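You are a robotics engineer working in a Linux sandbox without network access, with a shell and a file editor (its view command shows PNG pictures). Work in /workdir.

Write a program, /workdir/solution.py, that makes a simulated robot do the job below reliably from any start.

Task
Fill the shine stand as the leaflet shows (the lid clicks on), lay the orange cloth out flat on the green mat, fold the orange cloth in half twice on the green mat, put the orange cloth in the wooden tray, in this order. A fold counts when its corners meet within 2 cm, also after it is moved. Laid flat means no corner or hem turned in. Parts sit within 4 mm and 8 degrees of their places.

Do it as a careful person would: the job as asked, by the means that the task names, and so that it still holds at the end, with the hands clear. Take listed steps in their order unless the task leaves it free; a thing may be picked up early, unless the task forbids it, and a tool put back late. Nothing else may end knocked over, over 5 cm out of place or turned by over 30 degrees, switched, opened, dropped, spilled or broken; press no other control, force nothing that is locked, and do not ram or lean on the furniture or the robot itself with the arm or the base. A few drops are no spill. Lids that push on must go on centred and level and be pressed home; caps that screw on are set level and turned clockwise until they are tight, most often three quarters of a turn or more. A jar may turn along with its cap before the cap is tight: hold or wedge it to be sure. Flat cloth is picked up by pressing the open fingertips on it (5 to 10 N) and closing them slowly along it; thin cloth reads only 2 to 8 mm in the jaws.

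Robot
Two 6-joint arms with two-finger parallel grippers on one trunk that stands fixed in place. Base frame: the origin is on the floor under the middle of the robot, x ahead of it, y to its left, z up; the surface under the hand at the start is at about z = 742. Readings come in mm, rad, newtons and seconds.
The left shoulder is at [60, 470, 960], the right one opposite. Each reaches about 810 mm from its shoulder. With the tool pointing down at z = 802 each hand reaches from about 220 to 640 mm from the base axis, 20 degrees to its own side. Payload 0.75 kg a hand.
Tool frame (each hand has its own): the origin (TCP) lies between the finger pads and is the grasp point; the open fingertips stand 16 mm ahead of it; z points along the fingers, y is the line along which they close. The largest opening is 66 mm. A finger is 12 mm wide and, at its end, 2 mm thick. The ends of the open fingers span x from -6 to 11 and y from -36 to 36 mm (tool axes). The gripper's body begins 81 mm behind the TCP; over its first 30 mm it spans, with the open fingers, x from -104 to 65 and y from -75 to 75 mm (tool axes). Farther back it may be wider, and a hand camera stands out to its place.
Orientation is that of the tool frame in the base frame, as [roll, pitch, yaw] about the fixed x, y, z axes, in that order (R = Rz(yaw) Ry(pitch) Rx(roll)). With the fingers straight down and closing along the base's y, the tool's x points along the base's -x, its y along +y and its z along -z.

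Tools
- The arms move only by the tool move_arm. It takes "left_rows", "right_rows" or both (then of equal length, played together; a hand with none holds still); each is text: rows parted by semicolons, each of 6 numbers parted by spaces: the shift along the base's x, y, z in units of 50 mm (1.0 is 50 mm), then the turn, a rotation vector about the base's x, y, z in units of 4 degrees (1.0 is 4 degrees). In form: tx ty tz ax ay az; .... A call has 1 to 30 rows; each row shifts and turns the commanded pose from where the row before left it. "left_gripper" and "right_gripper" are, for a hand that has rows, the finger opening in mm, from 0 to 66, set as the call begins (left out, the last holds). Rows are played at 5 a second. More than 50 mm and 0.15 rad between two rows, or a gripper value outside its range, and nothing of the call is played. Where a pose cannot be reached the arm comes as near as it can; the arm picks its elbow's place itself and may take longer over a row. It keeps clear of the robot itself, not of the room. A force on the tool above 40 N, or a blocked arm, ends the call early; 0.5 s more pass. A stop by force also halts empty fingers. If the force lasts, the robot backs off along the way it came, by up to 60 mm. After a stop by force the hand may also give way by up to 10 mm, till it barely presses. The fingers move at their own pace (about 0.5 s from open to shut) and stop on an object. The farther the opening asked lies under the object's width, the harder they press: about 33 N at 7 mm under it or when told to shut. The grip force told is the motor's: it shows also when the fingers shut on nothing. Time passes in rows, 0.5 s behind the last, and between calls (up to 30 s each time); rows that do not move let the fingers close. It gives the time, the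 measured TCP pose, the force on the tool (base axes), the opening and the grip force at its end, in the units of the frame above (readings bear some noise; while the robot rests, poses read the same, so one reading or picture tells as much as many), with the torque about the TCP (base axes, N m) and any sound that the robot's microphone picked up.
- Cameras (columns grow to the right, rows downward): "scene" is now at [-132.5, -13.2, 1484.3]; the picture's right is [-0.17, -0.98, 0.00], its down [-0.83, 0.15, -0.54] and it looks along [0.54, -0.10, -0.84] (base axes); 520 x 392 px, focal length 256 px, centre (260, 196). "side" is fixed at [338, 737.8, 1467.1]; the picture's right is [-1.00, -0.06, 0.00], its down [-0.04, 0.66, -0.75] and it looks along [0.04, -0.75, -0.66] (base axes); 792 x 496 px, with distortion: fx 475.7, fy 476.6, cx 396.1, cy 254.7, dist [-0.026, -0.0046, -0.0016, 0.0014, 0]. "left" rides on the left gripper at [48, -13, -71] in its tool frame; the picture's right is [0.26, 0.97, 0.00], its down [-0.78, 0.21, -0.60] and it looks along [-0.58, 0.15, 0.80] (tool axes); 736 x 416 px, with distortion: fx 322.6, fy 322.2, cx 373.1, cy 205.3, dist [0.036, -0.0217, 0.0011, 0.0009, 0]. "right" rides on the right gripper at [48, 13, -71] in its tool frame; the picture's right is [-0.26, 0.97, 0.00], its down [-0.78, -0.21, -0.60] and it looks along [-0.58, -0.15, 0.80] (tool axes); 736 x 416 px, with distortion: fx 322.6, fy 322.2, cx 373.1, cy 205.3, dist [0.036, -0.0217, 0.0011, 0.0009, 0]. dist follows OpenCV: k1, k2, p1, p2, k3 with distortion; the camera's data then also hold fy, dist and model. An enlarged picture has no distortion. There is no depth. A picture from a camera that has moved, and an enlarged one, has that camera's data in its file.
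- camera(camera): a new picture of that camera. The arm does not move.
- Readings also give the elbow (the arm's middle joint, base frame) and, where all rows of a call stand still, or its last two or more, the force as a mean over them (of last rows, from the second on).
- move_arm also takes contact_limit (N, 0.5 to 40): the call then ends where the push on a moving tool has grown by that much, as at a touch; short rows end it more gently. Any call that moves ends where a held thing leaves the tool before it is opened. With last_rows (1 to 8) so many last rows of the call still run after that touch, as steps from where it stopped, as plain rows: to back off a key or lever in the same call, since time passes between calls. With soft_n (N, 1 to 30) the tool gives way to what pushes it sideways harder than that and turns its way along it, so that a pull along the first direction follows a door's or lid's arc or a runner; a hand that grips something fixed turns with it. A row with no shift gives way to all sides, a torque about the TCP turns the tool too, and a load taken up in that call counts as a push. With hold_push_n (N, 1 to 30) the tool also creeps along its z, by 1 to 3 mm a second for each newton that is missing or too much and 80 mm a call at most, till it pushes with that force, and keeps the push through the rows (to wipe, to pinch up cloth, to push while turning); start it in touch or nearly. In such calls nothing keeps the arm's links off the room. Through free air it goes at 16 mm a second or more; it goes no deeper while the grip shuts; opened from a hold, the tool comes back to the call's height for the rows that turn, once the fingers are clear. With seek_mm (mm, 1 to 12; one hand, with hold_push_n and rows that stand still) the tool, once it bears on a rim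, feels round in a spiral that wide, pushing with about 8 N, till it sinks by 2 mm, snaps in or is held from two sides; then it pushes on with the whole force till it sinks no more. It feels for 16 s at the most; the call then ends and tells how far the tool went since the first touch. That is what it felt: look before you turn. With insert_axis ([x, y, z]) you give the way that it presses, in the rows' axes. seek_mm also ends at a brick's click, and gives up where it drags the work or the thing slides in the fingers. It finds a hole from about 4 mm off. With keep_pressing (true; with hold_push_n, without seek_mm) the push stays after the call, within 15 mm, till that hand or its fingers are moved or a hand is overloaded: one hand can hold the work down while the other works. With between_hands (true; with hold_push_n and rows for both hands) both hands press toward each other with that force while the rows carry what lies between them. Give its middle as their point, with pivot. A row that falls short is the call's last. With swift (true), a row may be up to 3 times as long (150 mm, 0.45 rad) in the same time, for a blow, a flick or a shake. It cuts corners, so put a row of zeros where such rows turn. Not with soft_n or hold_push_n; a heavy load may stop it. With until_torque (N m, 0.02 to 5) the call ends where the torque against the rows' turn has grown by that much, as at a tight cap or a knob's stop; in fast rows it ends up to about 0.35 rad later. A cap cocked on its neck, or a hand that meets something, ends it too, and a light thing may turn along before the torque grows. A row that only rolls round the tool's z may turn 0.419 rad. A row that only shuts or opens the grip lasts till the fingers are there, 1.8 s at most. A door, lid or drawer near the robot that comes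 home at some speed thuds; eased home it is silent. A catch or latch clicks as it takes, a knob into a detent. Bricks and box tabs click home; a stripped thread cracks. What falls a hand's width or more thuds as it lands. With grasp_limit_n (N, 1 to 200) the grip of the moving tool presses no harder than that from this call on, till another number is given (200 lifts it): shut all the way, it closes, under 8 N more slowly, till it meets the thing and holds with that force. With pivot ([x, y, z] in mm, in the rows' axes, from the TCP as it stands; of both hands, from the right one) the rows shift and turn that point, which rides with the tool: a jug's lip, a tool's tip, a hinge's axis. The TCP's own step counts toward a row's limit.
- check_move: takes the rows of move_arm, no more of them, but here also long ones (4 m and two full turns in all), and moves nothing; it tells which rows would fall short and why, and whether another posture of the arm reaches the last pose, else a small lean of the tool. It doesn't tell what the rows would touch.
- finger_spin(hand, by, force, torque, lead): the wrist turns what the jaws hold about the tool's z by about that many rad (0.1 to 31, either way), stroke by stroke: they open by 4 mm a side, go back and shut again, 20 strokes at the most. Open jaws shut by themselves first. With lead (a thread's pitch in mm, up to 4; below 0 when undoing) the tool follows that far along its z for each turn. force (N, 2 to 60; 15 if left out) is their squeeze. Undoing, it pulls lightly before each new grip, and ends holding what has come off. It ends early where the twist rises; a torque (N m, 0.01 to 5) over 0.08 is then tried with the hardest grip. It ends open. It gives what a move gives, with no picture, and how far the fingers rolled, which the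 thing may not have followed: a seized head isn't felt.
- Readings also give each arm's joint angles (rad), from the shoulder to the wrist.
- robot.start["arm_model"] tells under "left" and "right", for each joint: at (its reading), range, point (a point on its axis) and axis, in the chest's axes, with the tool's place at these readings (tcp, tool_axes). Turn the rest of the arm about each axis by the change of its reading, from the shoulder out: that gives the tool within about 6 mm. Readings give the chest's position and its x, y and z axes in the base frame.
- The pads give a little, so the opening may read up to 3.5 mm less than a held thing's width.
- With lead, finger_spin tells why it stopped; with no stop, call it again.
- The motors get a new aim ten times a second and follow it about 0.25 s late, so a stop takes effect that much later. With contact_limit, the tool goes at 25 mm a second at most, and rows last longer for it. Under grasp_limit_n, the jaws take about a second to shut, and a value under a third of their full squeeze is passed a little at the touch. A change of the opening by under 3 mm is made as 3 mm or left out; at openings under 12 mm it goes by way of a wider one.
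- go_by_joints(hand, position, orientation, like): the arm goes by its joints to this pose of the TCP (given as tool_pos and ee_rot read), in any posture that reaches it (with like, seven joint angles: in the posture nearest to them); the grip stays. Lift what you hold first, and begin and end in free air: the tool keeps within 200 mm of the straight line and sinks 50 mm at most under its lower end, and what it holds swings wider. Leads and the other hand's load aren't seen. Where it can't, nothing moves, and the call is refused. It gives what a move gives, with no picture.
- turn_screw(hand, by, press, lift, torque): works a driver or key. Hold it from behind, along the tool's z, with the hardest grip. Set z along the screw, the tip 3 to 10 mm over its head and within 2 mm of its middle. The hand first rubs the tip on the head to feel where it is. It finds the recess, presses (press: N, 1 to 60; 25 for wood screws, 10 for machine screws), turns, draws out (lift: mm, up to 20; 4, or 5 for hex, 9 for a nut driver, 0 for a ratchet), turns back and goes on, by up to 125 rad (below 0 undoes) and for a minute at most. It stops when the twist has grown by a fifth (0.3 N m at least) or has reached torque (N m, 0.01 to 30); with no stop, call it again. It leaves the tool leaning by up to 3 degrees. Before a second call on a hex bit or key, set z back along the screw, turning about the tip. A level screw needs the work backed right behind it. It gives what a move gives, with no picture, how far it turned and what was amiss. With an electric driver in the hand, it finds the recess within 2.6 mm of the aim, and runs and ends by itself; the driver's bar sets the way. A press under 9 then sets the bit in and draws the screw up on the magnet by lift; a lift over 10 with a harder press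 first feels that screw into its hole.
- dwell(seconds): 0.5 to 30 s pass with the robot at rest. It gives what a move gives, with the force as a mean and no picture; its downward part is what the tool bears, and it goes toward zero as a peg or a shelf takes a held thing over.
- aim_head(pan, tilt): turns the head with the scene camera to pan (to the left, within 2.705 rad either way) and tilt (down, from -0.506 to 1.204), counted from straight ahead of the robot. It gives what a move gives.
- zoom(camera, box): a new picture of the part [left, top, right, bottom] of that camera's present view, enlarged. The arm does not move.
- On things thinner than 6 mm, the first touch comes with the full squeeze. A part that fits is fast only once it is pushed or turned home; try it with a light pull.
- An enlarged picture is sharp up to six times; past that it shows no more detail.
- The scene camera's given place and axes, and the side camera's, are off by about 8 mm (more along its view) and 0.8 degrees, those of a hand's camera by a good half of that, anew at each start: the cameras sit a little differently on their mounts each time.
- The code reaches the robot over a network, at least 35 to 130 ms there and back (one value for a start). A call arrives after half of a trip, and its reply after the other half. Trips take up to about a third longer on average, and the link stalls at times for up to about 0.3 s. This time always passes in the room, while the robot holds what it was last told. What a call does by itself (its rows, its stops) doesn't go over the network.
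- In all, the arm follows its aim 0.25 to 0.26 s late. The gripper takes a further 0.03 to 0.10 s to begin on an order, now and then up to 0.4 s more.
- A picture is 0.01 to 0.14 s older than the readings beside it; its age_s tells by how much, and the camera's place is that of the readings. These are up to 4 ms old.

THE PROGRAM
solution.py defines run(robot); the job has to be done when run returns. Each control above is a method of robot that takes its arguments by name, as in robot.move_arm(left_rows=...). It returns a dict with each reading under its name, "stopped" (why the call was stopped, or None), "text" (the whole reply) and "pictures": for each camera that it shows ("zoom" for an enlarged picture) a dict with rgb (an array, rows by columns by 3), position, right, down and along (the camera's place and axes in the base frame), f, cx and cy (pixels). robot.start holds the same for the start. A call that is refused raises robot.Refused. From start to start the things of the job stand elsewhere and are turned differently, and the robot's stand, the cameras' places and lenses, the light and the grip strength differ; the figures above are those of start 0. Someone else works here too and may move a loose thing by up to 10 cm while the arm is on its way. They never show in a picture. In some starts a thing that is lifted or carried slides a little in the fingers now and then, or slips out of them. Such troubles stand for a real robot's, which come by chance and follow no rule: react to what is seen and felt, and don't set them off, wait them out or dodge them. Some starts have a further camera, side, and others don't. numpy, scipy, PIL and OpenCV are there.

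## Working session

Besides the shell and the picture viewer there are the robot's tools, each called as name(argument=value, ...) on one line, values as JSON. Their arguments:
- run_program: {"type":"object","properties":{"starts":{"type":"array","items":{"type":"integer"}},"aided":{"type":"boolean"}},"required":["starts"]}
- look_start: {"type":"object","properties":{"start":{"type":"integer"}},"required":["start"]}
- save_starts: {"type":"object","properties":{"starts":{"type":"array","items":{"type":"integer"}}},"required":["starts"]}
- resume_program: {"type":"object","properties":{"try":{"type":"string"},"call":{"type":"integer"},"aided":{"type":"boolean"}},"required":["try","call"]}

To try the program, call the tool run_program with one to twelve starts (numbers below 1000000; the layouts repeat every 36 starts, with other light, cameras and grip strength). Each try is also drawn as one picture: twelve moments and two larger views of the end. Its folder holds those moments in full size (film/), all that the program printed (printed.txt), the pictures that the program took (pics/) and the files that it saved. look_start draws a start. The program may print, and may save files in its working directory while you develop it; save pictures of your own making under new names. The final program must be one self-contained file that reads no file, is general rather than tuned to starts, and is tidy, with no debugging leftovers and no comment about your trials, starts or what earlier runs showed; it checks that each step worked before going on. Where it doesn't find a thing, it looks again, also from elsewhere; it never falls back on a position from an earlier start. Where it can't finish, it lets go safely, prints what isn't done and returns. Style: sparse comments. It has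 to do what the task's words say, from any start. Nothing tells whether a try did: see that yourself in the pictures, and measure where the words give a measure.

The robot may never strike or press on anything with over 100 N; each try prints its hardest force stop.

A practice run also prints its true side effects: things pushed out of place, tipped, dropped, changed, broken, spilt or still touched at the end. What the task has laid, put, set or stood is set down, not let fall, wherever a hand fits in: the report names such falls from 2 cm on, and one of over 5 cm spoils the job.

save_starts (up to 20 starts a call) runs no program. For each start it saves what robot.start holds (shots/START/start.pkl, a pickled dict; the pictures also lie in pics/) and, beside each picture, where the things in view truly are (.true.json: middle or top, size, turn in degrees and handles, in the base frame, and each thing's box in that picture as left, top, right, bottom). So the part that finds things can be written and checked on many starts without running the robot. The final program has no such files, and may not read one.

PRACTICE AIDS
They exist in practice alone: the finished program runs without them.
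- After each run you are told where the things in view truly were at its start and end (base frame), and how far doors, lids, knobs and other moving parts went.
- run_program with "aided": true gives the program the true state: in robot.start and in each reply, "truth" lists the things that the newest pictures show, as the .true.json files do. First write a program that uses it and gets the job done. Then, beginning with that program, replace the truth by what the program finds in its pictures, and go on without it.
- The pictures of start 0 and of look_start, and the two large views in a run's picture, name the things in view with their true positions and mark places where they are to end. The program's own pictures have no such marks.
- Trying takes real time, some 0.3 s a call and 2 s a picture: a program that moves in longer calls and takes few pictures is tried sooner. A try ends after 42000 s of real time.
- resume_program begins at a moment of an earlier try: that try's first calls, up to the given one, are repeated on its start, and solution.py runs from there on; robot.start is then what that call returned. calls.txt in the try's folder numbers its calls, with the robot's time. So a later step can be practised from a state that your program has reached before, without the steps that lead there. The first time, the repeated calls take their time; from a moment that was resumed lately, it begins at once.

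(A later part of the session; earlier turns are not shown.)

```bash
cd /workdir; cat src/core.py
```

```text
import copy
from contextlib import suppress
from itertools import cycle, product

import cv2
import numpy as np
from scipy import ndimage
from scipy.optimize import least_squares
from scipy.spatial.transform import Rotation

# ---------------------------------------------------------------- geometry (mm, rad)

UP = np.array([0.0, 0.0, 1.0])
TOOL_DOWN = np.diag([-1.0, 1.0, -1.0])
POSE_SCALE = np.array([1, 1, 1, 0.003, 0.003, 0.003])
MAT_Z = 742.0
TABLE_Z = MAT_Z - 2


def rot(vector):
    return cv2.Rodrigues(np.asarray(vector, float))[0]


def rotvec(matrix):
    return Rotation.from_matrix(matrix).as_rotvec()


def rot_y(angle):
    c, s = np.cos(angle), np.sin(angle)
    return np.array([[c, 0, s], [0, 1, 0], [-s, 0, c]])


def rot_z(angle):
    c, s = np.cos(angle), np.sin(angle)
    return np.array([[c, -s, 0], [s, c, 0], [0, 0, 1]])


def norm(vector):
    return np.linalg.norm(vector, axis=-1)


def unit(vector):
    vector = np.asarray(vector, float)
    return vector / (norm(vector)[..., None] + 1e-12)


def wrap(angle, period=2 * np.pi):
    return (angle + period / 2) % period - period / 2


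def heading(vector):
    return np.arctan2(vector[1], vector[0])


def towards(angle):
    return np.array([np.cos(angle), np.sin(angle), 0.0])


def at_height(point, z):
    return np.array([point[0], point[1], z], float)


def meet_level(origin, rays, z):
    return origin + rays * ((z - origin[2]) / np.minimum(rays[..., 2], -0.02))[..., None]


def segment(a, b, count):
    """Points along a line, and its direction at each."""
    a, b = np.array(a, float), np.array(b, float)
    steps = (np.arange(count)[:, None] + 0.5) / count
    return a + steps * (b - a), np.tile(unit(b - a), (count, 1))


def join(curves):
    return [np.concatenate(column) for column in zip(*curves)]


def rectangle(centre, half_x, half_y, count, trim=0.0):
    signs = np.array([[1, 1, 0], [-1, 1, 0], [-1, -1, 0], [1, -1, 0]])
    corners = centre + signs * [half_x, half_y, 0]
    return join(segment(a + trim * unit(b - a), b - trim * unit(b - a), count)
                for a, b in zip(corners, np.roll(corners, -1, 0)))


def circle(centre, radius, count):
    a = np.arange(count) * 2 * np.pi / count
    return (centre + radius * np.c_[np.cos(a), np.sin(a), 0 * a],
            np.c_[-np.sin(a), np.cos(a), 0 * a])


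def box_distance(points, half, radius):
    """Signed distance in the plane from a rectangle that is grown by radius."""
    out = np.abs(points[..., :2]) - half
    return norm(np.maximum(out, 0)) + np.minimum(out.max(-1), 0) - radius


class Pose:
    def __init__(self, position, axes=None):
        self.p = np.array(position, float)
        self.R = np.eye(3) if axes is None else axes

    def __matmul__(self, other):
        return Pose(self.apply(other.p), self.R @ other.R)

    def apply(self, points):
        return np.asarray(points, float) @ self.R.T + self.p

    def local(self, points):
        return (np.asarray(points, float) - self.p) @ self.R

    def inverse(self):
        return Pose(-self.p @ self.R, self.R.T)

    def shifted(self, shift):
        return Pose(self.p + shift, self.R)

    def turned(self, angle):
        return Pose(self.p, self.R @ rot_z(angle))

    def moved(self, twist):
        return Pose(self.p + twist[:3], rot(twist[3:6]) @ self.R)

    def twist_to(self, other):
        return np.r_[other.p - self.p, rotvec(other.R @ self.R.T)]

    @property
    def yaw(self):
        return heading(self.R[:, 1]) - np.pi / 2


class Trouble(Exception):
    """A step that could not be done."""


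# ---------------------------------------------------------------- pictures

MAT_TINT = np.array([0.607, 1.0, 0.819])  # the mat's red, green and blue in a picture without a cast


class View:
    """A picture with the camera that took it."""

    def __init__(self, picture, gains=(1, 1, 1)):
        self.gains = gains
        self.rgb = picture["rgb"] * np.float32(gains)
        u, _, v = np.linalg.svd(np.c_[picture["right"], picture["down"], picture["along"]])
        self.pose = Pose(picture["position"], u @ v)
        self.focal = np.array([picture["f"], picture.get("fy", picture["f"])])
        self.centre = np.array([picture["cx"], picture["cy"]]) - 0.5
        self.dist = np.array(picture.get("dist", np.zeros(5)), float)
        self.size = np.array(self.rgb.shape[1::-1])
        self.hidden = np.zeros(self.rgb.shape[:2], np.uint8)

    def placed(self, pose):
        view = copy.copy(self)
        view.pose = pose
        return view

    def moved(self, twist):
        return self.placed(self.pose.moved(twist))

    def project(self, points):
        local = self.pose.local(points)
        depth = np.maximum(local[..., 2], 1e-3)
        x, y = local[..., 0] / depth, local[..., 1] / depth
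        if self.dist.any():
            k1, k2, p1, p2, k3 = self.dist
            r = np.minimum(x * x + y * y, 2.2)
            gain = 1 + r * (k1 + r * (k2 + r * k3))
            a, b = np.clip(x, -2, 2), np.clip(y, -2, 2)
            x = x * gain + 2 * p1 * a * b + p2 * (r + 2 * a * a)
            y = y * gain + p1 * (r + 2 * b * b) + 2 * p2 * a * b
        return np.stack([x, y], -1) * self.focal + self.centre

    def rays(self, pixels):
        flat = (np.asarray(pixels, float) - self.centre) / self.focal
        if self.dist.any():
            flat = cv2.undistortPoints(flat.reshape(-1, 1, 2), np.eye(3), self.dist).reshape(flat.shape)
        return np.concatenate([flat, np.ones(flat.shape[:-1] + (1,))], -1) @ self.pose.R.T

    def on_level(self, pixels, z):
        return meet_level(self.pose.p, self.rays(pixels), z)

    def inside(self, pixels, margin=0):
        return ((pixels >= margin) & (pixels <= self.size - 1 - margin)).all(-1)

    def scale(self, points):
        """Pixels to the millimetre."""
        return self.focal[0] / np.maximum(self.pose.local(points)[..., 2], 1.0)

    def across(self, points, tangents):
        """Pixels of points on a curve, and the curve's normals in the picture."""
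        pixels = self.project(points)
        along = unit(self.project(points + 0.2 * tangents) - pixels)
        return pixels, np.c_[-along[:, 1], along[:, 0]]


def sample(image, pixels):
    shape = pixels.shape[:-1]
    grid = np.clip(pixels, -9999, 9999).reshape(-1, shape[-1], 2).astype(np.float32)
    values = cv2.remap(image, grid[..., 0], grid[..., 1], cv2.INTER_LINEAR, borderMode=cv2.BORDER_REPLICATE)
    return values.reshape(shape + image.shape[2:])


def blur(image, sigma):
    return cv2.GaussianBlur(image.astype(np.float32), (0, 0), sigma)


def disc(radius):
    return cv2.getStructuringElement(cv2.MORPH_ELLIPSE, (2 * int(radius) + 1,) * 2)


def profiles(image, pixels, normals, offsets, spread=(0,)):
    """The image across a curve at each of its pixels, averaged a little along it."""
    along = np.c_[normals[:, 1], -normals[:, 0]][:, None]
    lines = pixels[:, None] + offsets[:, None] * normals[:, None]
    return np.mean([sample(image, lines + step * along) for step in spread], 0)


def peaks(scores, offsets):
    """Offset and height of the highest peak in each row."""
    best = np.clip(scores.argmax(1), 1, len(offsets) - 2)
    a, b, c = (scores[np.arange(len(scores)), best + k] for k in (-1, 0, 1))
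    part = np.clip(0.5 * (a - c) / np.minimum(a - 2 * b + c, -1e-9), -1, 1)
    return offsets[best] + part * (offsets[1] - offsets[0]), np.where((b >= a) & (b >= c), b, 0)


def greenness(rgb):
    smooth = blur(rgb, 0.7) + 6
    red, green, blue = np.moveaxis(smooth, -1, 0)
    return (green - red - 2 * np.maximum(blue - 1.15 * green, 0)) / (green + red)


def white_balance(rgb):
    """The gains that give the greenest part of a picture the mat's own tint."""
    green = blur(greenness(rgb), 2)
    colour = np.median(rgb[green > np.percentile(green, 99.5) - 0.05], 0) + 8
    return np.clip(MAT_TINT * colour[1] / colour, 0.65, 1.5)


def largest_blob(mask):
    count, labels, stats, _ = cv2.connectedComponentsWithStats(mask.astype(np.uint8))
    if count < 2:
        return np.zeros(mask.shape, np.uint8)
    return (labels == 1 + stats[1:, cv2.CC_STAT_AREA].argmax()).astype(np.uint8)


def outline(mask):
    contours = cv2.findContours(mask.astype(np.uint8), cv2.RETR_EXTERNAL, cv2.CHAIN_APPROX_NONE)[0]
    return max(contours, key=cv2.contourArea)[:, 0].astype(float)


def solve(residuals, start, scale, **options):
    """Robust least squares with steps sized by scale."""
    scale = np.asarray(scale, float)

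    def jacobian(x):
        here = residuals(x)
        return np.array([(residuals(x + step) - here) / step.sum() for step in np.diag(scale * 0.1)]).T

    options = {"loss": "soft_l1", "max_nfev": 25, "xtol": 1e-4, "ftol": 1e-5, **options}
    return least_squares(residuals, start, jacobian, x_scale=scale, **options)


# ---------------------------------------------------------------- arms

UPPER_ARM, ELBOW_OFFSET, FOREARM, HAND = 305.85, 0.196, 300.0, 200.0
STIFFNESS = np.array([300e3, 300e3, 220e3, 100e3, 100e3, 30e3])  # N mm / rad
FINGERTIP = np.array([3.0, 0.0, 16.0])
# Calibration: joint zeros, camera shift and turn on its mount, shift of the shoulder.
CALIBRATION_SPREAD = np.array([0.025, 0.01, 0.01, 0.05, 0.04, 0.05, 4, 4, 4, 0.008, 0.008, 0.008, 14, 14, 2.5])


class Arm:
    def __init__(self, side, start):
        self.side = side
        model = start["arm_model"][side]
        self.shoulder = np.round(np.add(model["point"][1], start["chest position"]))
        self.sense = np.sign(model["axis"][0][2])
        self.limits = np.delete(model["range"], 2, 0)
        self.calibration, self.gains = np.zeros(15), None
        # How far each joint's command has to lead it while it turns backward, and forward.
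        self.lead = np.array([[-3, -26, -23, -4, -5, -8], [3, -4, 0, 4, 5, 8]]) / 1000
        self.drift = np.zeros(6)
        self.push = np.zeros(3)
        self.read(start)
        self.mount_as_read = self.reading.inverse() @ View(start["pictures"][side]).pose
        self.command = self.reading
        self.aim = self.pose

    def read(self, reply):
        axes = Rotation.from_euler("xyz", reply[self.side + "_ee_rot"]).as_matrix()
        self.reading = Pose(reply[self.side + "_tool_pos"], axes)
        self.cocked = reply[self.side + "_joint angles"][5] < 0  # the wrist is bent back
        self.joints = self.inverse(self.reading)
        self.opening = reply[self.side + "_opening"]
        self.force = np.array(reply.get(self.side + "_mean force", reply[self.side + "_force"]))

    def chain(self, q):
        """Tool pose, and a point and the direction of each joint's axis."""
        waist = rot_z(self.sense * q[0])
        elbow = self.shoulder + waist @ rot_y(q[1] + ELBOW_OFFSET) @ UP * UPPER_ARM
        forearm = waist @ rot_y(q[1] + q[2]) @ rot_z(self.sense * q[3])
        wrist = elbow + forearm[:, 2] * FOREARM
        axes = forearm @ rot_y(q[4]) @ rot_z(self.sense * q[5])
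        points = [self.shoulder, self.shoulder, elbow, wrist, wrist, wrist]
        directions = [self.sense * UP, waist[:, 1], waist[:, 1], self.sense * forearm[:, 2],
                      forearm[:, 1], self.sense * axes[:, 2]]
        return Pose(wrist + axes[:, 2] * HAND, axes), np.array(points), np.array(directions)

    def forward(self, q):
        return self.chain(q)[0]

    def inverse(self, pose):
        wrist = pose.p - pose.R[:, 2] * HAND - self.shoulder
        span = min(norm(wrist), UPPER_ARM + FOREARM - 0.01)
        lift = np.arccos((span ** 2 + UPPER_ARM ** 2 - FOREARM ** 2) / (2 * span * UPPER_ARM))
        bend = np.arccos((span ** 2 - UPPER_ARM ** 2 - FOREARM ** 2) / (2 * UPPER_ARM * FOREARM))
        q0 = heading(wrist)
        q1 = np.arctan2(norm(wrist[:2]), wrist[2]) - lift - ELBOW_OFFSET
        q2 = bend + ELBOW_OFFSET
        m = (rot_z(q0) @ rot_y(q1 + q2)).T @ pose.R
        q3, q4, q5 = heading(m[:, 2]), np.arccos(np.clip(m[2, 2], -1, 1)), np.arctan2(m[2, 1], -m[2, 0])
        if self.cocked:
            q3, q4, q5 = wrap(q3 + np.pi), -q4, wrap(q5 + np.pi)
        return np.array([self.sense * q0, q1, q2, self.sense * q3, q4, self.sense * q5])

    def true_pose(self, q, calibration):
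        return self.forward(q + calibration[:6]).shifted(calibration[12:])

    def mount(self, calibration):
        return self.mount_as_read.moved(calibration[6:12])

    def camera(self, q, calibration):
        return self.true_pose(q, calibration) @ self.mount(calibration)

    @property
    def pose(self):
        return self.true_pose(self.joints, self.calibration)

    def joints_for(self, pose):
        return self.inverse(pose.shifted(-self.calibration[12:])) - self.calibration[:6]

    def reaches(self, pose, margin=12.0):
        wrist = pose.p - pose.R[:, 2] * HAND - self.calibration[12:]
        return norm(wrist - self.shoulder) < UPPER_ARM + FOREARM - margin

    def overreach(self, wrists, ways):
        """By about how many mm the wrist's places, with the tool along ways, lie beyond easy reach."""
        wrists = wrists - self.shoulder - self.calibration[12:]
        span, out = norm(wrists), unit(wrists * [1, 1, 0])
        lift = np.arccos(np.minimum(span / (UPPER_ARM + FOREARM), 1))
        pitch = np.arccos(wrists[..., 2] / span)
        forearm = out * np.sin(pitch + lift)[..., None] + UP * np.cos(pitch + lift)[..., None]
        bend = np.arccos(np.clip((forearm * ways).sum(-1), -1, 1))
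        return np.max([0 * span, span - UPPER_ARM - FOREARM + 17, 200 * (0.2 - bend),
                       150 * (pitch - lift - ELBOW_OFFSET - self.calibration[1] - self.limits[1, 1] + 0.04)], 0)

    def can_take(self, pose):
        q = self.joints_for(pose)
        return (self.reaches(pose) and q[4] > 0.25
                and (q > self.limits[:, 0] + 0.08).all() and (q < self.limits[:, 1] - 0.08).all())

    def outward(self, point):
        return heading(np.asarray(point) - self.shoulder)

    def tool(self, point, yaw, lean=0.0):
        """The tool at point, turned by yaw, its fingers leaning away from the shoulder."""
        out = self.outward(point)
        return Pose(point, rot_z(out) @ rot_y(-lean) @ rot_z(yaw - out) @ TOOL_DOWN)

    @property
    def home(self):
        return self.tool(self.shoulder + [230, 0, 70], 0.0)

    def eased(self, pose, margin=14.0):
        """The pose, leaning further where the arm would not reach it."""
        lean = rot(0.03 * np.cross(towards(self.outward(pose.p)), UP))
        for _ in range(50):
            if not self.reaches(pose, margin):
                pose = Pose(pose.p, lean @ pose.R)
        return pose

    def unwound(self, pose):
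        """The pose, rolled back where the last joint would come to its end."""
        roll = self.joints[5] + wrap(self.joints_for(pose)[5] - self.joints[5])
        excess = roll - np.clip(roll, *(self.limits[5] + [0.07, -0.07]))
        return pose.turned(-self.sense * excess)

    def easy_tool(self, point, yaw, lean=0.0):
        return self.eased(self.tool(point, yaw, lean), 25)

    def straightened(self, pose, bend):
        """The pose, swung about the fingertips till the wrist is bent by just that much."""
        tip = pose.apply(FINGERTIP)
        line, long = tip - self.shoulder - self.calibration[12:], FOREARM + HAND + FINGERTIP[2]
        steeper = np.arccos((norm(line) ** 2 + long ** 2 - UPPER_ARM ** 2) / (2 * norm(line) * long))
        way = rot((steeper + bend * FOREARM / long) * unit(np.cross(UP, line))) @ unit(line)
        axes = rot(unit(np.cross(pose.R[:, 2], way)) * np.arccos(pose.R[:, 2] @ way)) @ pose.R
        return Pose(tip - axes @ FINGERTIP, axes)

    def give(self, pose):
        """How far each joint yields to a force at the tool."""
        _, points, directions = self.chain(self.joints_for(pose))
        return np.cross(directions, pose.p - points) / STIFFNESS[:, None]

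    def straining(self, pose, force):
        """The pose to aim at so as to push with force while held at pose."""
        return self.true_pose(self.joints_for(pose) + self.give(pose) @ force, self.calibration)

    def row(self, pose, push):
        """The next row, allowing for the sag, friction and give of the joints."""
        q, levers = self.joints_for(pose), self.give(pose)
        change = q - self.joints_for(self.aim) + levers @ (push - self.push)
        self.drift = np.clip(self.drift + change / 0.0015, -1, 1)
        backward, forward = self.lead[0] - [0, 0.02 * (np.sin(q[1]) - 0.2), 0, 0, 0, 0], self.lead[1]
        lead = backward + (forward - backward) * (self.drift + 1) / 2
        twist = self.command.twist_to(self.forward(q + lead + levers @ push))
        twist /= max(1, norm(twist[:3]) / 49.5, norm(twist[3:]) / 0.148)
        self.command, self.aim, self.push = self.command.moved(twist), pose, push
        return " ".join("%.5f" % v for v in np.r_[twist[:3] / 50, np.degrees(twist[3:]) / 4])

    def learn(self):
        """Adapts the leads to what a move in free air fell short by."""
        miss = np.clip(self.joints_for(self.aim) - self.joints, -0.008, 0.008)
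        self.lead += 0.45 * miss * np.array([self.drift < -0.7, self.drift > 0.7])

    def aim_anew(self):
        """Lets the next move begin where the tool really is."""
        self.aim, self.drift = self.pose, np.zeros(6)

    def restart(self, command):
        self.aim_anew()
        self.command, self.push = command, np.zeros(3)

    def line(self, start, goal, count):
        """Poses along a straight line; the tool turns the way that the wrist allows."""
        def split(pose):
            swing = np.cross(-UP, pose.R[:, 2])
            swing = unit(swing) * np.arccos(np.clip(-pose.R[2, 2], -1, 1))
            out = self.outward(pose.p)
            return np.r_[pose.p, swing, out + wrap(Pose(pose.p, rot(-swing) @ pose.R).yaw - out)]

        a, b = split(start), split(goal)
        if abs(wrap(b[6] - a[6])) < 1:
            b[6] = a[6] + wrap(b[6] - a[6])
        count = max(count, int(np.ceil(norm((b - a)[3:]) / 0.125)))
        return [Pose(v[:3], rot(v[3:6]) @ rot_z(v[6]) @ TOOL_DOWN) for v in np.linspace(a, b, count + 1)[1:]]


class Rig:
    """The robot, in a frame in which the mat lies level."""

    def __init__(self, robot):
        self.robot = robot
        self.left, self.right = self.arms = [Arm(side, robot.start) for side in ("left", "right")]
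        self.head, self.obstacles = None, []
        self.reply = robot.start
        self.snaps = 0

    def take(self, reply):
        self.reply = reply
        self.snaps += any(line.startswith("heard") and ("snap" in line or "click" in line)
                          for line in reply["text"].splitlines())
        for arm in self.arms:
            arm.read(reply)
        return reply

    def play(self, paths, grip=None, push=None, free=True, **options):
        """Plays equally long lists of poses; each hand's push (N) goes over to push on the way."""
        count = len(next(iter(paths.values())))
        pushes = {arm: np.linspace(arm.push, np.zeros(3) if push is None else push, count + 1)[1:] for arm in paths}
        for first in range(0, count, 30):
            call = dict(options)
            for arm, poses in paths.items():
                rows = map(arm.row, poses[first:first + 30], pushes[arm][first:first + 30])
                call[arm.side + "_rows"] = ";".join(rows)
                if grip is not None:
                    call[arm.side + "_gripper"] = float(grip[arm] if isinstance(grip, dict) else grip)
            reply = self.take(self.robot.move_arm(**call))
            if reply["stopped"] or "out of reach" in reply["text"]:
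                for arm in paths:
                    self.jump(arm, arm.pose.shifted(2 * UP), arm.cocked)
                return False
        if free and push is None:
            for arm in paths:
                arm.learn()
        return True

    def move(self, routes, step=40.0, rows=1, rest=0, **options):
        """Moves each hand through its list of poses in straight lines, step mm a row."""
        paths = {arm: [arm.aim] for arm in routes}
        for goals in zip(*routes.values()):
            legs = [(arm, paths[arm][-1], goal) for arm, goal in zip(routes, goals)]
            count = max(len(arm.line(a, b, max(rows, int(np.ceil(norm(b.p - a.p) / step))))) for arm, a, b in legs)
            for arm, a, b in legs:
                paths[arm] += arm.line(a, b, count)
        return self.play({arm: path[1:] + path[-1:] * rest for arm, path in paths.items()}, **options)

    def settle(self, goals, tolerance=1.0, tries=4):
        """Corrects the hands in free air until they are at their goals."""
        for _ in range(tries):
            off = [arm for arm, goal in goals.items()
                   if norm(arm.pose.twist_to(goal) * [1, 1, 0.5, 50, 50, 20]) > tolerance]
            if not off:
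                break
            for arm in off:
                arm.aim_anew()
            self.move({arm: [goals[arm]] for arm in off}, step=10, rest=1)

    def jump(self, arm, pose, cocked=False):
        """An absolute move, after which the commanded pose is known."""
        arm.cocked = cocked
        q = arm.joints_for(pose) + arm.lead.mean(0)
        command = arm.forward(q)
        try:
            done = not self.take(self.robot.go_by_joints(
                hand=arm.side, position=command.p.tolist(), like=np.insert(q, 2, 0).tolist(),
                orientation=Rotation.from_matrix(command.R).as_euler("xyz").tolist()))["stopped"]
        except self.robot.Refused:
            done = False
            arm.read(self.reply)
        arm.restart(command if done else arm.reading)
        return done

    def jump_near(self, arm, pose, cocked=False):
        shifts = [0, 0, 0], [0, -30, 40], [30, -60, 80], [-40, 0, 100]
        return any(self.jump(arm, pose.shifted(shift), cocked) for shift in shifts)

    def park(self, *arms):
        for arm in arms or self.arms:
            if arm.cocked or abs(arm.joints[3] + arm.joints[5]) > 2.8:
                self.jump_near(arm, arm.home)
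        self.move({arm: [arm.home] for arm in arms or self.arms})

    def head_view(self, point, radius):
        """An enlarged picture from the head that reaches radius mm to each side of point."""
        size = self.head.size
        half = np.minimum(radius * self.head.scale(point) * size / size[0], size / 2)
        centre = np.clip(self.head.project(point), half, size - half)
        box = [float(v) for v in np.r_[centre - half, centre + half]]
        picture = self.robot.zoom(camera="scene", box=box)["pictures"]["zoom"]
        return View(picture, self.head.gains).placed(self.head.pose)
```

```bash
cd /workdir; cat src/devlib.py src/main.py; cat dev/stub_redo.py; ls dev | head -100; sed -n 1,60p src/things.py
```

```text
import os,pickle,time,sys
from core import *
np.set_printoptions(precision=1,suppress=True,linewidth=190)
class Proxy:
    "records every call, for offline work"
    def __init__(s,robot): s._r=robot; s.start=robot.start; s.Refused=robot.Refused; s.calls=[]; s.truth={t['name']:t for t in robot.start.get('truth',[])}
    def __getattr__(s,n):
        f=getattr(s._r,n)
        def g(**k):
            try: r=f(**k)
            except s.Refused as e: log('REFUSED',len(s.calls),n,e); raise
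            s.calls.append((n,k,r))
            if r.get('pictures'): s.truth.update({t['name']:t for t in r.get('truth',[])})
            if r['stopped']: log('STOPPED',len(s.calls),r['stopped'])
            if not r.get('pictures'):
                for l in r['text'].split('\n'):
                    if not l.startswith(('t:','left_','right_','left joints','right joints','chest','head pan','stops so far')) and l.strip() and l!=r['stopped']: log('TEXT',len(s.calls),l[:200])
            return r
        return g
_f=None
def log(*a,**k):
    global _f
    if _f is None: _f=open('log.txt','w')
    print(*a,file=_f,flush=True,**k)
def save_state(rig,name,**extra):
    r=rig.robot; rig.robot=None
    pickle.dump((rig,extra),open(name+'.pkl','wb')); rig.robot=r; log('state',name,'at call',len(r.calls))
def load_state(robot,path):
    rig,extra=pickle.load(open(path,'rb')); rig.robot=robot; rig.snaps=0; return rig,extra
def cloth_truth(rig,mat,tag=''):
    v=rig.head_view(mat.p-[25,0,0],310); t=rig.robot.truth['orange cloth']; c=np.array(t['own_corners'])
    log(tag,len(rig.robot.calls),'cloth',(c-at_height(mat.p,0)).astype(int).tolist(),t['lies_open'],t['top_z'],'sides',norm(c-np.roll(c,-1,0)))
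    return c
def peek(rig,p,r=150):
    if 'side' not in SIDE: return
    v=SIDE['side']; c=v.project(p); h=r*v.scale(p)*np.array([1,.63])
    rig.robot.zoom(camera='side',box=[float(x) for x in np.r_[c-h,c+h]])
SIDE={}
def side_init(rig):
    try: SIDE['side']=View(rig.robot.camera(camera='side')['pictures']['side'])
    except Exception as e: log('no side',e)
S6=[1,1,1,57,57,57]
def st(rig,tag,*arms):
    log(tag,len(rig.robot.calls),*['%s %.1f %.1f %.1f F%d %d %d o%.1f'%(a.side[0],*a.aim.twist_to(a.pose)[:3],*a.force.round(),a.opening) for a in arms or rig.arms])
def begin(robot):
    from calib import find_mat,calibrate_hands
    robot=Proxy(robot); rig=Rig(robot); path='/workdir/cache/%d.pkl'%start_no()
    if os.path.exists(path):
        old,ex=pickle.load(open(path,'rb')); mat,tm=ex['mat'],ex['true_mat']; rig.head=old.head
        for a,b in zip(rig.arms,old.arms): a.calibration=b.calibration; a.lead=b.lead
        for arm in rig.arms: rig.jump(arm,arm.home)
        rig.take(robot.aim_head(pan=-0.06,tilt=0.88)); rig.take(robot.dwell(seconds=.5))
        from calib import fit_grid
        rig.head=rig.head.placed(fit_grid(rig.head_view(mat.p-[25,0,0],310),mat,(8,4,2))[0].pose)
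    else:
        for arm in rig.arms: rig.jump(arm,arm.home)
        mat=find_mat(rig); tm=np.array(robot.truth['green mat']['top'])
        calibrate_hands(rig,mat); rig.park(); save_state(rig,'cal',mat=mat,true_mat=tm)
    from calib import recentre
    mat=recentre(rig,mat); side_init(rig); TM.append(tm)
    return rig,mat
TM=[]
def resume(robot,path):
    rig,ex=load_state(Proxy(robot),'/workdir/runs/'+path+'.pkl'); TM.append(ex['true_mat']); side_init(rig); return rig,ex['mat']
def checkpoint(rig,mat,name): save_state(rig,name,mat=mat,true_mat=TM[0])
def start_no(): return int(os.getcwd().split('start')[-1].split('_')[0])
def ctruth(rig,tag=''):
    t=rig.robot.truth.get('orange cloth')
    if not t or not TM: return
    c=np.array(t['own_corners'])-TM[0]
    log(tag,len(rig.robot.calls),'TRUE',c.astype(int).tolist(),t['lies_open'],t['top_z'],'sides',norm(c-np.roll(c,-1,0)))
    return c
NAMES={'wax tin':'small wax tin','tin lid':'blue tin lid','bottle':'white lotion bottle','dauber':'dauber','brush':'red shine brush'}
def ptruth(rig,mat,kind,pose):
    t=rig.robot.truth.get(NAMES[kind.name])
    if not t or not TM: return ''
    return 'TRUE %.1f %.1f %.1f t%d'%(*(mat.apply(np.array(t['centre'])-TM[0])-pose.apply([0,0,kind.height/2])),t['tilt'])
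KEPT=[]
def keep(name,*a):
    KEPT.append(name); pickle.dump(a,open('k%02d %s.pkl'%(len(KEPT),name),'wb'))

_play=Rig.play
def _checked(self,paths,**k):
    from clear import hand_points,Solid
    from scipy.spatial import cKDTree
    P=hand_points(40); B=Solid(Pose([-120,0,0]),(300,700),0,870); n=len(next(iter(paths.values()))); gap=body=stand=999
    for i in list(range(0,n,2))+[n-1]:
        a,b=[(paths[x][i] if x in paths else x.aim).apply(P) for x in self.arms]
        gap=min(gap,cKDTree(a).query(b[::2],distance_upper_bound=60)[0].min()); body=min(body,B.distance(a).min(),B.distance(b).min())
        if VS or self.obstacles: stand=min(stand,*[S.distance(np.r_[a,b]).min() for S in VS or self.obstacles])
    for a,ps in paths.items():
        q4=min(abs(a.joints_for(p)[4]) for p in ps); sp=max(norm(p.p-p.R[:,2]*HAND-a.shoulder-a.calibration[12:]) for p in ps)
        if q4<.2 or sp>598: log('TEXT sing',len(self.robot.calls),a.side,'q4 %.2f span %.0f'%(q4,sp),[(f.function,f.lineno) for f in __import__('inspect').stack() if f.function not in('go','carry','move','_checked','settle')][:2])
    if gap<1 or body<0 or stand<20: log('TEXT close',len(self.robot.calls),'gap %.0f body %.0f stand %.0f'%(gap,body,stand))
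    return _play(self,paths,**k)
Rig.play=_checked
def spread(c,n):
    if c is None: return ''
    d=c[:,None]-c[None]
    if n==1: d=np.array([c[3]-c[0],c[2]-c[1]])
    return 'xy %.0f 3d %.0f'%(norm(d[...,:2]).max(),norm(d).max())+(' %s'%d.astype(int).tolist() if n==1 else '')
def snap(rig,name,point,radius):
    v=rig.head_view(point,radius); cv2.imwrite('v_%s.png'%name,np.uint8(np.clip(v.rgb[...,::-1],0,255))); return v
def sidesnap(rig,name,p,r):
    if 'side' not in SIDE: return
    v=SIDE['side']; c=v.project(p); h=r*v.scale(p)*np.array([1,.63])
    cv2.imwrite('v_%s.png'%name,rig.robot.zoom(camera='side',box=[float(x) for x in np.r_[c-h,c+h]])['pictures']['zoom']['rgb'][...,::-1])

def true_corners(f): return f.mat.apply(np.array(f.rig.robot.truth['orange cloth']['own_corners'])-TM[0])
def I(v): return str(np.round(v).astype(int).tolist()).replace(' ','')
def note(f,name,shape,F,pts=()):
    cv2.imwrite('v_%s.png'%name,np.uint8(np.clip(shape.view.rgb[...,::-1],0,255))); c=true_corners(f); keep(name,shape.view,f.mat,F,c)
    log('NOTE',name,'FL,FR,NR,NL',I(F.local(c)),'seen',I(F.local(pts)[:,:2]) if len(pts) else '')

VS=[]
def virtual_stand(mat):
    from things import BOTTLE_POCKET,BUSH,TIN_POCKET,SLOT
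    from clear import Solid,post
    S=mat@Pose([25.5,325,0])
    VS[:]=[Solid(S,(65,90),0,758),post(S.apply([*BOTTLE_POCKET,0]),16,818),post(S.apply([*BUSH,0]),13,854),post(S.apply([*TIN_POCKET,0]),27,782),Solid(S@Pose([*SLOT,0]),(17,55),0,780)]
def again(f,step,s):
    from cloth import Mishap
    for k in range(3):
        try: return step(s)
        except Mishap as e:
            log('TROUBLE',step.__name__,e)
            if 'pinch' not in str(e) and 'moved' not in str(e): raise
            f.rig.move({a:[a.aim.shifted(-UP*15*(a.opening<15))] for a in f.rig.arms},step=10)
            f.rig.move({a:[a.aim.shifted(UP*110)] for a in f.rig.arms},grip=40,step=15); f.rig.park(); s=f.see()
    raise Trouble('gave up')

def away(rig):
    "fewer things in view at the end"
    rig.robot.aim_head(pan=-2.6,tilt=-.4)
    if min(a.opening for a in rig.arms)>15: rig.move({a:[a.tool(a.shoulder+[420,0,330],0,1.5)] for a in rig.arms})
Arm.cocked=False; Rig.obstacles=[]

def report(f,step,s):
    name=dict(spread='flat0',flatten='flat',fold_once='fold1',fold_again='fold2',stow='tray').get(step,step); c=true_corners(f)
    note(f,name,s,f.place if name=='fold2' else f.mat)
    if 'flat' in name: log('RESULT flat',f.rig.robot.truth['orange cloth']['lies_open'],I(norm(c-np.roll(c,-1,0))))
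    if name=='fold1': log('RESULT f1',spread(c,1))
    if name=='fold2': log('RESULT f2',spread(c,2),I(f.place.local(c)))
    if name=='pat': log('RESULT pat',spread(c,2))
    if name=='face': log('RESULT face',spread(c,2))
    if name=='tray': log('RESULT stow',spread(c,2),I(f.mat.local(c)))
    else: checkpoint(f.rig,f.mat,name)
Arm.gains=None; View.gains=(1,1,1)
from fill import *
from cloth import *

# ---------------------------------------------------------------- the job

def get_ready(rig):
    """Finds the mat and calibrates the cameras and the hands on it."""
    for arm in rig.arms:
        rig.jump(arm, arm.home)
    mat = find_mat(rig)
    calibrate_hands(rig, mat)
    rig.park()
    return recentre(rig, mat)


def run(robot):
    robot = Proxy(robot)  # DEV
    rig = Rig(robot)
    to_do = ["fill the shine stand", "lay the cloth flat and fold it twice", "put the cloth in the tray"]
    try:
        mat = get_ready(rig)
        TM.append(np.array(robot.truth['green mat']['top'])); side_init(rig)  # DEV
        filling = Filling(rig, mat)
        filling.fill()
        to_do.pop(0)
        rig.obstacles = filling.solids()[1:]
        folding = Folding(rig, mat)
        folding.fold()
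        to_do.pop(0)
        folding.put_away()
        print("The job is done.")
        log('DONE')  # DEV
    except (Trouble, robot.Refused) as trouble:
        print("Stopped: %s. Not done: %s." % (trouble, "; ".join(to_do)))
        log('TROUBLE', trouble)  # DEV
        let_go(rig)
import sys; sys.path.insert(0,'/workdir/src')
from main import *
def run(robot):
    robot=Proxy(robot); rig=Rig(robot)
    try:
        mat=get_ready(rig); TM.append(np.array(robot.truth['green mat']['top'])); side_init(rig); virtual_stand(mat); rig.obstacles=list(VS)
        f=Folding(rig,mat); s=f.see()
        for step in (f.spread,f.flatten,f.fold_once):
            s=f.attempt(step,s); report(f,step.__name__,s)
        for k in range(2):
            if (k+start_no())%2: s=f.attempt(f.turn,s); log('turned')
            s=f.see(); log('REDO',k,s.is_doubled())
            for step in (f.open_out,f.turn_over,f.spread,f.flatten,f.fold_once):
                s=f.attempt(step,s); report(f,step.__name__+str(k)*(step in(f.open_out,f.turn_over)),s)
        log('DONE')
    except Trouble as e: log('TROUBLE',e); let_go(rig); note(f,'end',f.see(),mat)
    away(rig); rig.robot.aim_head(pan=-2.6,tilt=-.4)
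__pycache__
a1.py
a2.py
a3.py
a4.py
a5.py
a6.py
a7.py
a8.py
a9.py
ab.py
ab2.py
ab3.py
ab4.py
ab5.py
ab6.py
ab7.py
ac1.py
ad1.py
ad2.py
ad3.py
ad4.py
build.py
carve.py
chk.py
cloth_064.py
cloth_066.py
cloth_069.py
cloth_070.py
cloth_071.py
cloth_072.py
cloth_073.py
cloth_074.py
cloth_076.py
cloth_077.py
cloth_078.py
cloth_079.py
cloth_085.py
cloth_101.py
cloth_d2.py
cloth_flip.py
cloth_m2.py
cloth_pre_tidy.py
clothvis_076.py
colors.py
core_076.py
data.py
daub.py
dauber_fit.py
dry.py
ed.py
edge3d.py
f1b.py
f1c.py
f1check.py
fill019.py
fill024.py
fill_101.py
flatfeat.py
full.py
full_cloth.py
gain.py
gain2.py
grid.py
judge097.py
kin.py
lib0.py
light.py
lint.py
logs.sh
loss.py
mont.py
offcal.py
oldexp
pair_old.py
pat.py
rake.py
reach1.py
reach2.py
rep.py
res_stow.py
show.sh
solution_075.py
solution_098.py
solution_106.py
solution_113.py
solution_119.py
solution_123.py
solution_129.py
solution_138.py
src_098
src_106
src_113
src_119
src_123
src_129
src_138
stages.py
stub_bush.py
stub_drop.py
from core import *
from calib import *

# ---------------------------------------------------------------- rigid things

# Weights on the logarithms of red, green and blue that tell a piece from what is round it.
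DARK, LIGHT, BLUE, YELLOW, RED = np.array([[-0.2, -0.3, -0.3], [0, 0.2, 0.7], [-0.6, 0, 0.6], [0.4, 0.3, -0.7],
                                           [0.8, -1.1, 0.3]])
ANY_EDGE = np.zeros(3)


def lathe(*rings, at=(0, 0)):
    """Points on circles, each given as (radius, height)."""
    return np.concatenate([circle(at_height(at, z), radius, 48)[0] for radius, z in rings])


def slab(half_x, half_y, low, high, rounding=0.0, at=(0, 0)):
    ball = lathe(*[(np.cos(a), np.sin(a)) for a in np.linspace(-1.5, 1.5, 9)])[::3] if rounding else np.zeros((1, 3))
    corners = [(at[0] + x * (half_x - rounding), at[1] + y * (half_y - rounding), z)
               for x in (-1, 1) for y in (-1, 1) for z in (low + rounding, high - rounding)]
    return np.concatenate([corner + rounding * ball for corner in corners])


def log_colours(rgb):
    return np.log(blur(rgb, 0.7) + 8)


def silhouette(view, pose, pieces):
    """Points, pixels, outward normals and tints along the outlines of convex pieces, the top one first."""
    found, hulls = [], []
    for points, tint in pieces if pose.local(view.pose.p)[2] > 0 else pieces[::-1]:
        pixels = view.project(pose.apply(points)).astype(np.float32)
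        ring = cv2.convexHull(pixels, clockwise=True, returnPoints=False)[:, 0]
        ring = np.r_[ring, ring[0]]
        run = np.r_[0, np.cumsum(norm(np.diff(points[ring], axis=0)))]
        stops = np.linspace(0, run[-1], int(np.clip(run[-1] / 3, 16, 90)), endpoint=False) + 0.1
        spots, ahead = (np.stack([np.interp(stops + shift, run, column) for column in points[ring].T], -1)
                        for shift in (0, 0.2))
        at, normals = view.across(pose.apply(spots), (ahead - spots) @ pose.R.T)
        keep = view.inside(at, 3) & (sample(view.hidden, at[None])[0] == 0)
        for hull in hulls:
            keep &= [cv2.pointPolygonTest(hull, (float(x), float(y)), True) < -1 for x, y in at]
        hulls.append(pixels[ring])
        found.append((spots[keep], at[keep], normals[keep], np.tile(tint, (keep.sum(), 1))))
    return join(found)


def match_edges(view, colours, pose, pieces, reach):
    """Finds the pieces' outlines within reach mm; also tells how many points were sought."""
    points, pixels, normals, tints = silhouette(view, pose, pieces)
    if len(points) == 0:
        return (points, pixels, normals), 0
    span = np.ceil(max(reach * view.scale(pose.apply(points)).mean(), 2))
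    offsets = np.arange(-span, span + 0.1, 0.5)
    changes = -np.gradient(profiles(colours, pixels, normals, offsets, (-1, 0, 1)), axis=1)
    unsigned = 0.55 * np.minimum(norm(changes), 0.1 + 0.1 * norm(changes))
    slopes = np.where(tints.any(1)[:, None], (changes * tints[:, None]).sum(2), unsigned)
    shift, height = peaks(slopes * (1 - 0.5 * (offsets / span) ** 2), offsets)
    keep = height > 0.018
    return (points[keep], (pixels + shift[:, None] * normals)[keep], normals[keep]), len(points)
```

```bash
cd /workdir; cat src/clothvis.py; cat runs/150_start961/log.txt | tail -25; cat runs/150_start986/log.txt | tail -25
```

```text
from core import *
from calib import *
from clear import *

# ---------------------------------------------------------------- seeing the cloth

CLOTH_WIDTH, CLOTH_LENGTH = 290.0, 350.0


def unclipped(view):
    """The picture with its red made up from how yellow it is, where that has run into the top of the range."""
    red, green, blue = np.moveaxis(view.rgb + 8.0, -1, 0)
    likely = np.maximum(0.88 * green * (green / blue) ** 0.8 - red, 0)
    clipped = np.clip((blur(view.rgb[..., 0], 0.8) / view.gains[0] - 240) / 8, 0, 1)
    return np.dstack([view.rgb[..., 0] + likely * clipped, view.rgb[..., 1:]])


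def chroma(view):
    logs = np.log(blur(unclipped(view), 0.8) + 8)
    return logs[..., :2] - logs[..., 1:]


def cloth_mask(view, mat):
    """Orange on the mat, and where it goes on past the mat's edge."""
    pixels = np.stack(np.meshgrid(*map(np.arange, view.size)), -1)
    beyond = np.abs(mat.local(view.on_level(pixels, MAT_Z))[..., :2]).max(-1) - MAT_HALF
    tint = chroma(view)
    red, light = tint[..., 0], blur(unclipped(view)[..., 0], 0.8)
    sure = cv2.erode(largest_blob((beyond < -4) & (red > 0.2) & (tint[..., 1] > 0.25)), disc(3)) > 0
    if sure.sum() < 200:
        return None
    cloth, bright = np.median(red[sure]), np.median(light[sure])
    rim = (beyond > 4) & (beyond < 14) & (light > 0.4 * bright)
    wood = np.percentile(red[rim], 40) if rim.any() else 0.4 * cloth
    green = (beyond < -4) & (red < -0.2)
    dull = np.median(light[green]) if green.any() else 0.3 * bright
    on_mat = (beyond < -1.5) & (red > 0.08) & ((light > (bright + dull) / 2) | (red > 0.6 * cloth))
    off_mat = (beyond < 90) & (red > 0.3 * wood + 0.7 * cloth) & (light > 0.75 * bright)
    mask = cv2.morphologyEx((on_mat | off_mat).astype(np.uint8), cv2.MORPH_OPEN, disc(1))
    labels = cv2.connectedComponents(mask)[1]
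    return ndimage.binary_fill_holes(labels == np.bincount(labels[sure & (mask > 0)]).argmax())


def even_outline(view, mask, z):
    """The mask's outline at height z, anticlockwise, a point to the millimetre."""
    points = view.on_level(ndimage.gaussian_filter1d(outline(mask), 0.8, axis=0, mode="wrap"), z)
    if cv2.contourArea(points[:, :2].astype(np.float32), True) < 0:
        points = points[::-1]
    points = np.r_[points, points[:1]]
    run = np.r_[0, np.cumsum(norm(np.diff(points, axis=0)))]
    return np.stack([np.interp(np.arange(0, run[-1]), run, column) for column in points.T], -1)


class Corner:
    """A corner of an outline, from straight lines fitted to either side of it."""

    def __init__(self, edge, index, span=32):
        self.index = index
        lines, self.kink = [], 0.0
        for side in (-1, 1):
            points = edge[(index + side * np.arange(5, 55)) % len(edge), :2]
            self.kink = max(self.kink, np.ptp(points @ np.linalg.svd(points - points.mean(0))[2][1]))
            points = edge[(index + side * np.arange(6, span)) % len(edge), :2]
            direction = np.linalg.svd(points - points.mean(0))[2][0]
            lines.append((points.mean(0), direction * np.sign(direction @ (points[-1] - points[0]))))
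        (a, u), (b, v) = lines
        self.angle = np.arccos(np.clip(u @ v, -1, 1))
        self.inward = heading(u + v)
        meet = a + u * np.linalg.lstsq(np.c_[u, -v], b - a, rcond=None)[0][0]
        self.p = at_height(meet if norm(meet - edge[index, :2]) < 7 else edge[index], MAT_Z)
        self.bluntness = norm(meet - edge[index, :2])


class ClothShape:
    def __init__(self, view, mask, z=MAT_Z + 2):
        self.view, self.mask = view, mask
        self.edge = edge = even_outline(view, mask, z)
        flat = edge[:, :2].astype(np.float32)
        self.area = cv2.contourArea(flat)
        moments = cv2.moments(flat)
        self.centre = np.array([moments["m10"] / moments["m00"], moments["m01"] / moments["m00"], MAT_Z])
        before, after = unit(edge - np.roll(edge, 16, 0)), unit(np.roll(edge, -16, 0) - edge)
        turn = np.arctan2(np.cross(before, after)[:, 2], (before * after).sum(1))
        sharp = (turn == ndimage.maximum_filter1d(turn, 31, mode="wrap")) & (turn > 0.8)
        self.corners = [Corner(edge, index) for index in np.flatnonzero(sharp)]

    def box(self):
        """The smallest box round the cloth: its pose, turned least from the base's axes, and its sides."""
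        centre, size, angle = cv2.minAreaRect(self.edge[:, :2].astype(np.float32))
        yaw = wrap(np.radians(angle), np.pi / 2)
        swapped = abs(np.sin(np.radians(angle) - yaw)) > 0.5
        return Pose(at_height(centre, MAT_Z), rot_z(yaw)), np.array(size[::-1] if swapped else size)

    def corner_toward(self, frame, way):
        return Corner(self.edge, (frame.local(self.edge)[:, :2] @ way).argmax())

    def extremes(self):
        """The outermost corners: near left, near right, far right, far left."""
        return [self.corner_toward(self.box()[0], way) for way in ((-1, 1), (-1, -1), (1, -1), (1, 1))]

    def edge_at(self, frame, x):
        """The outline's point at x on the frame's +y side."""
        local = frame.local(self.edge)
        y = (local[:, 1] - 9 * np.maximum(np.abs(local[:, 0] - x) - 5, 0)).max()
        return at_height(frame.apply([x, y, 0]), MAT_Z)

    def sides(self):
        """The lengths of the near, right, far and left side."""
        points = np.array([corner.p for corner in self.extremes()])
        return norm(points - np.roll(points, -1, 0))

    def slant(self):
        """The cloth is cut a little askew: 1 if its diagonal from near right to far left is the longer one, else -1."""
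        a, b, c, d = (corner.p for corner in self.extremes())
        return 1 if norm(b - d) > norm(a - c) + 4 else -1

    def creases(self, margin):
        """The area of the dark lines that tucks and edges make more than margin inside the outline."""
        scale, light = self.view.scale(self.centre), blur(unclipped(self.view)[..., 0], 0.7)
        dark = light < 0.7 * cv2.morphologyEx(light, cv2.MORPH_CLOSE, disc(4 * scale))
        return cv2.erode(self.mask.astype(np.uint8), disc(margin * scale))[dark].sum() / scale ** 2

    def measures(self, long, short, leeway):
        """Whether it is about a rectangle of that size."""
        size = np.sort(self.box()[1])
        return np.abs(size - [short, long]).max() < leeway and self.area > 0.8 * size.prod()

    def is_doubled(self):
        return self.measures(CLOTH_WIDTH + 25, CLOTH_LENGTH / 2 + 13, 28)

    def is_flat(self, leeway):
        log('is_flat', I(self.sides()), I([c.kink for c in self.extremes()]), I([c.angle * 57.3 for c in self.extremes()]), int(self.creases(4)), round(self.area / 290 / 350, 3))  # DEV
        return (self.area > 0.97 * CLOTH_WIDTH * CLOTH_LENGTH and self.creases(4) < 15
                and (self.sides() > [CLOTH_WIDTH - 10 - leeway, CLOTH_LENGTH - 11 - leeway] * 2).all()
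                and all(corner.kink < 6.5 + leeway and 1.2 < corner.angle < 1.85 + leeway / 16
                        for corner in self.extremes()))

    def is_folded_once(self):
        log('is_folded', I(self.sides()), int(self.creases(4)))  # DEV
        return self.creases(14) < 17 and np.abs(self.sides() - [CLOTH_WIDTH + 6, CLOTH_LENGTH / 2] * 2).max() < 23

    def is_folded_twice(self):
        return self.measures(CLOTH_LENGTH / 2 + 10, CLOTH_WIDTH / 2 + 18, 24)

    def still_in(self, view, mat):
        """Whether a new picture, in which the arms may hide much, has the outline in the same place."""
        outward = np.cross(unit(np.roll(self.edge, -6, 0) - np.roll(self.edge, 6, 0)), UP)
        points = np.array([self.edge - 4 * outward, self.edge + 4 * outward])
        points = points[:, np.abs(mat.local(points[1])[:, :2]).max(1) < MAT_HALF - 3]
        red = sample(chroma(view), view.project(points))[..., 0] * [[1], [-1]]
        log('still', (red > 0.25).sum(), (red < -0.25).sum())  # DEV
        return (red < -0.25).sum() < 25 + 0.05 * (red > 0.25).sum()


def outlooks(rig, point, radius):
    """Views of a place from the head, and then from the right hand if that is idle."""
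    arm = rig.right
    for view in (rig.head_view(point, radius + more) for more in (0, 160)):
        hide_arm(view, arm)
        yield view
    if norm(arm.aim.p - arm.home.p) < 40:
        view = look_from_hand(rig, arm, point, distance=380)
        rig.park(arm)
        yield view


def see_cloth(rig, mat, point=None, radius=330, height=2):
    for view in outlooks(rig, mat.p - [25, 0, 0] if point is None else point, radius):
        mask = cloth_mask(view, mat)
        if mask is not None:
            return ClothShape(view, mask, MAT_Z + height)
    raise Trouble("the cloth was not found on the mat")


def far_corner(edge, frame, side):
    """An outline's far corner on that side of the frame; midway between those of two layers where both show."""
    local = frame.local(edge)[:, :2] * [1, side]
    near = norm(local - local[local.sum(1).argmax()]) < 24
    return at_height(edge[near][(local[near] @ [[2, 1], [1, 2]]).argmax(0)].mean(0), MAT_Z)


def corner_under_hand(rig, arm, mat, expected):
    """Finds a corner anew that lies below the cloth which the hand holds."""
    view = hand_view(rig, arm)
    cv2.imwrite('v_low%s.png' % arm.side[0], view.rgb[..., ::-1])  # DEV
    mask = cloth_mask(view, mat)
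    if mask is None:
        return expected
    # The gripper's rim mirrors the cloth in a thin streak.
    edge = even_outline(view, cv2.morphologyEx(mask.astype(np.uint8), cv2.MORPH_OPEN, disc(3)), MAT_Z + 3)
    below = arm.pose.local(edge)[:, 1] * np.sign(arm.pose.R[2, 1]) < -12
    edge = edge[below & (norm(edge - expected.p) < 55)]
    found = far_corner(edge, expected, 1 if arm is rig.left else -1) if len(edge) else expected.p
    # The pull runs along x, so the corner cannot have gone far across that.
    return expected @ Pose(np.clip(expected.local(found), [-20, -4, 0], [20, 4, 0]) * (norm(found - expected.p) < 20))


def see_cloth_in_tray(rig, tray, earlier):
    """Finds the cloth against the wood by the tint that it had in an earlier picture."""
    view = rig.head_view(tray.p, 260)
    like = (chroma(view) > 0.72 * np.median(chroma(earlier.view)[earlier.mask], 0)).all(2)
    mask = largest_blob(cv2.morphologyEx(like.astype(np.uint8), cv2.MORPH_OPEN, disc(3)))
    if mask.sum() < 500:
        return None
    return ClothShape(view, cv2.fillConvexPoly(mask, cv2.convexHull(np.int32(outline(mask))), 1) > 0, MAT_Z + 8)
lift 297 l -1.6 -3.0 1.7 F5 -7 -2 o1.4 r 0.4 -1.9 1.0 F0 1 -3 o1.6
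far 385.7995925471967
TEXT sing 297 left q4 0.30 span 600 [('spread', 242), ('attempt', 170)]
NOTE flat0 FL,FR,NR,NL [[53,243,28],[156,-26,14],[-168,-149,1],[-188,119,4]] seen 
RESULT flat 0.93 [288,347,269,272]
state flat0 at call 306
still 1747 11
is_flat [270,363,288,331] [12,2,2,6] [144,87,77,53] 0 0.955
still 1647 13
is_flat [265,364,288,330] [10,2,2,5] [138,86,79,55] 0 0.956
SAY flatten the cloth does not lie flat
SAY turn_over no two corners of the cloth are in sight
SAY turn_over no two corners of the cloth are in sight
SAY turn_over no two corners of the cloth are in sight
SAY turn_over no two corners of the cloth are in sight
SAY spread no two corners of the cloth are in sight
SAY spread no two corners of the cloth are in sight
SAY spread no two corners of the cloth are in sight
SAY spread no two corners of the cloth are in sight
SAY turn_over no two corners of the cloth are in sight
SAY turn_over no two corners of the cloth are in sight
SAY turn_over no two corners of the cloth are in sight
SAY turn_over no two corners of the cloth are in sight
TROUBLE the cloth could not be folded neatly
END parts 1.1 corners 452.6 [-44,50,12] calls 355
SAY open_out both layers came up
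still 1374 0
shut 244 l -0.4 0.1 -1.9 F0 2 10 o2.8
lift 245 l -0.7 -1.4 -1.8 F1 0 -3 o2.5
RESULT layers left 2.5 [-3,1,0] [1,1,1,75]
NOTE open_out FL,FR,NR,NL [[-173,146,1],[-141,-53,2],[-130,-17,3],[-45,80,2]] seen 
state open_out at call 254
SAY turn_over no two corners of the cloth are in sight
SAY turn_over no two corners of the cloth are in sight
SAY turn_over no two corners of the cloth are in sight
SAY turn_over no two corners of the cloth are in sight
SAY turn_over no two corners of the cloth are in sight
SAY turn_over no two corners of the cloth are in sight
SAY turn_over no two corners of the cloth are in sight
SAY turn_over no two corners of the cloth are in sight
SAY spread no two corners of the cloth are in sight
SAY spread no two corners of the cloth are in sight
SAY spread no two corners of the cloth are in sight
SAY spread no two corners of the cloth are in sight
SAY turn_over no two corners of the cloth are in sight
SAY turn_over no two corners of the cloth are in sight
SAY turn_over no two corners of the cloth are in sight
SAY turn_over no two corners of the cloth are in sight
TROUBLE the cloth could not be folded neatly
END parts 1.1 corners 201.6 [-122,39,2] calls 287
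```

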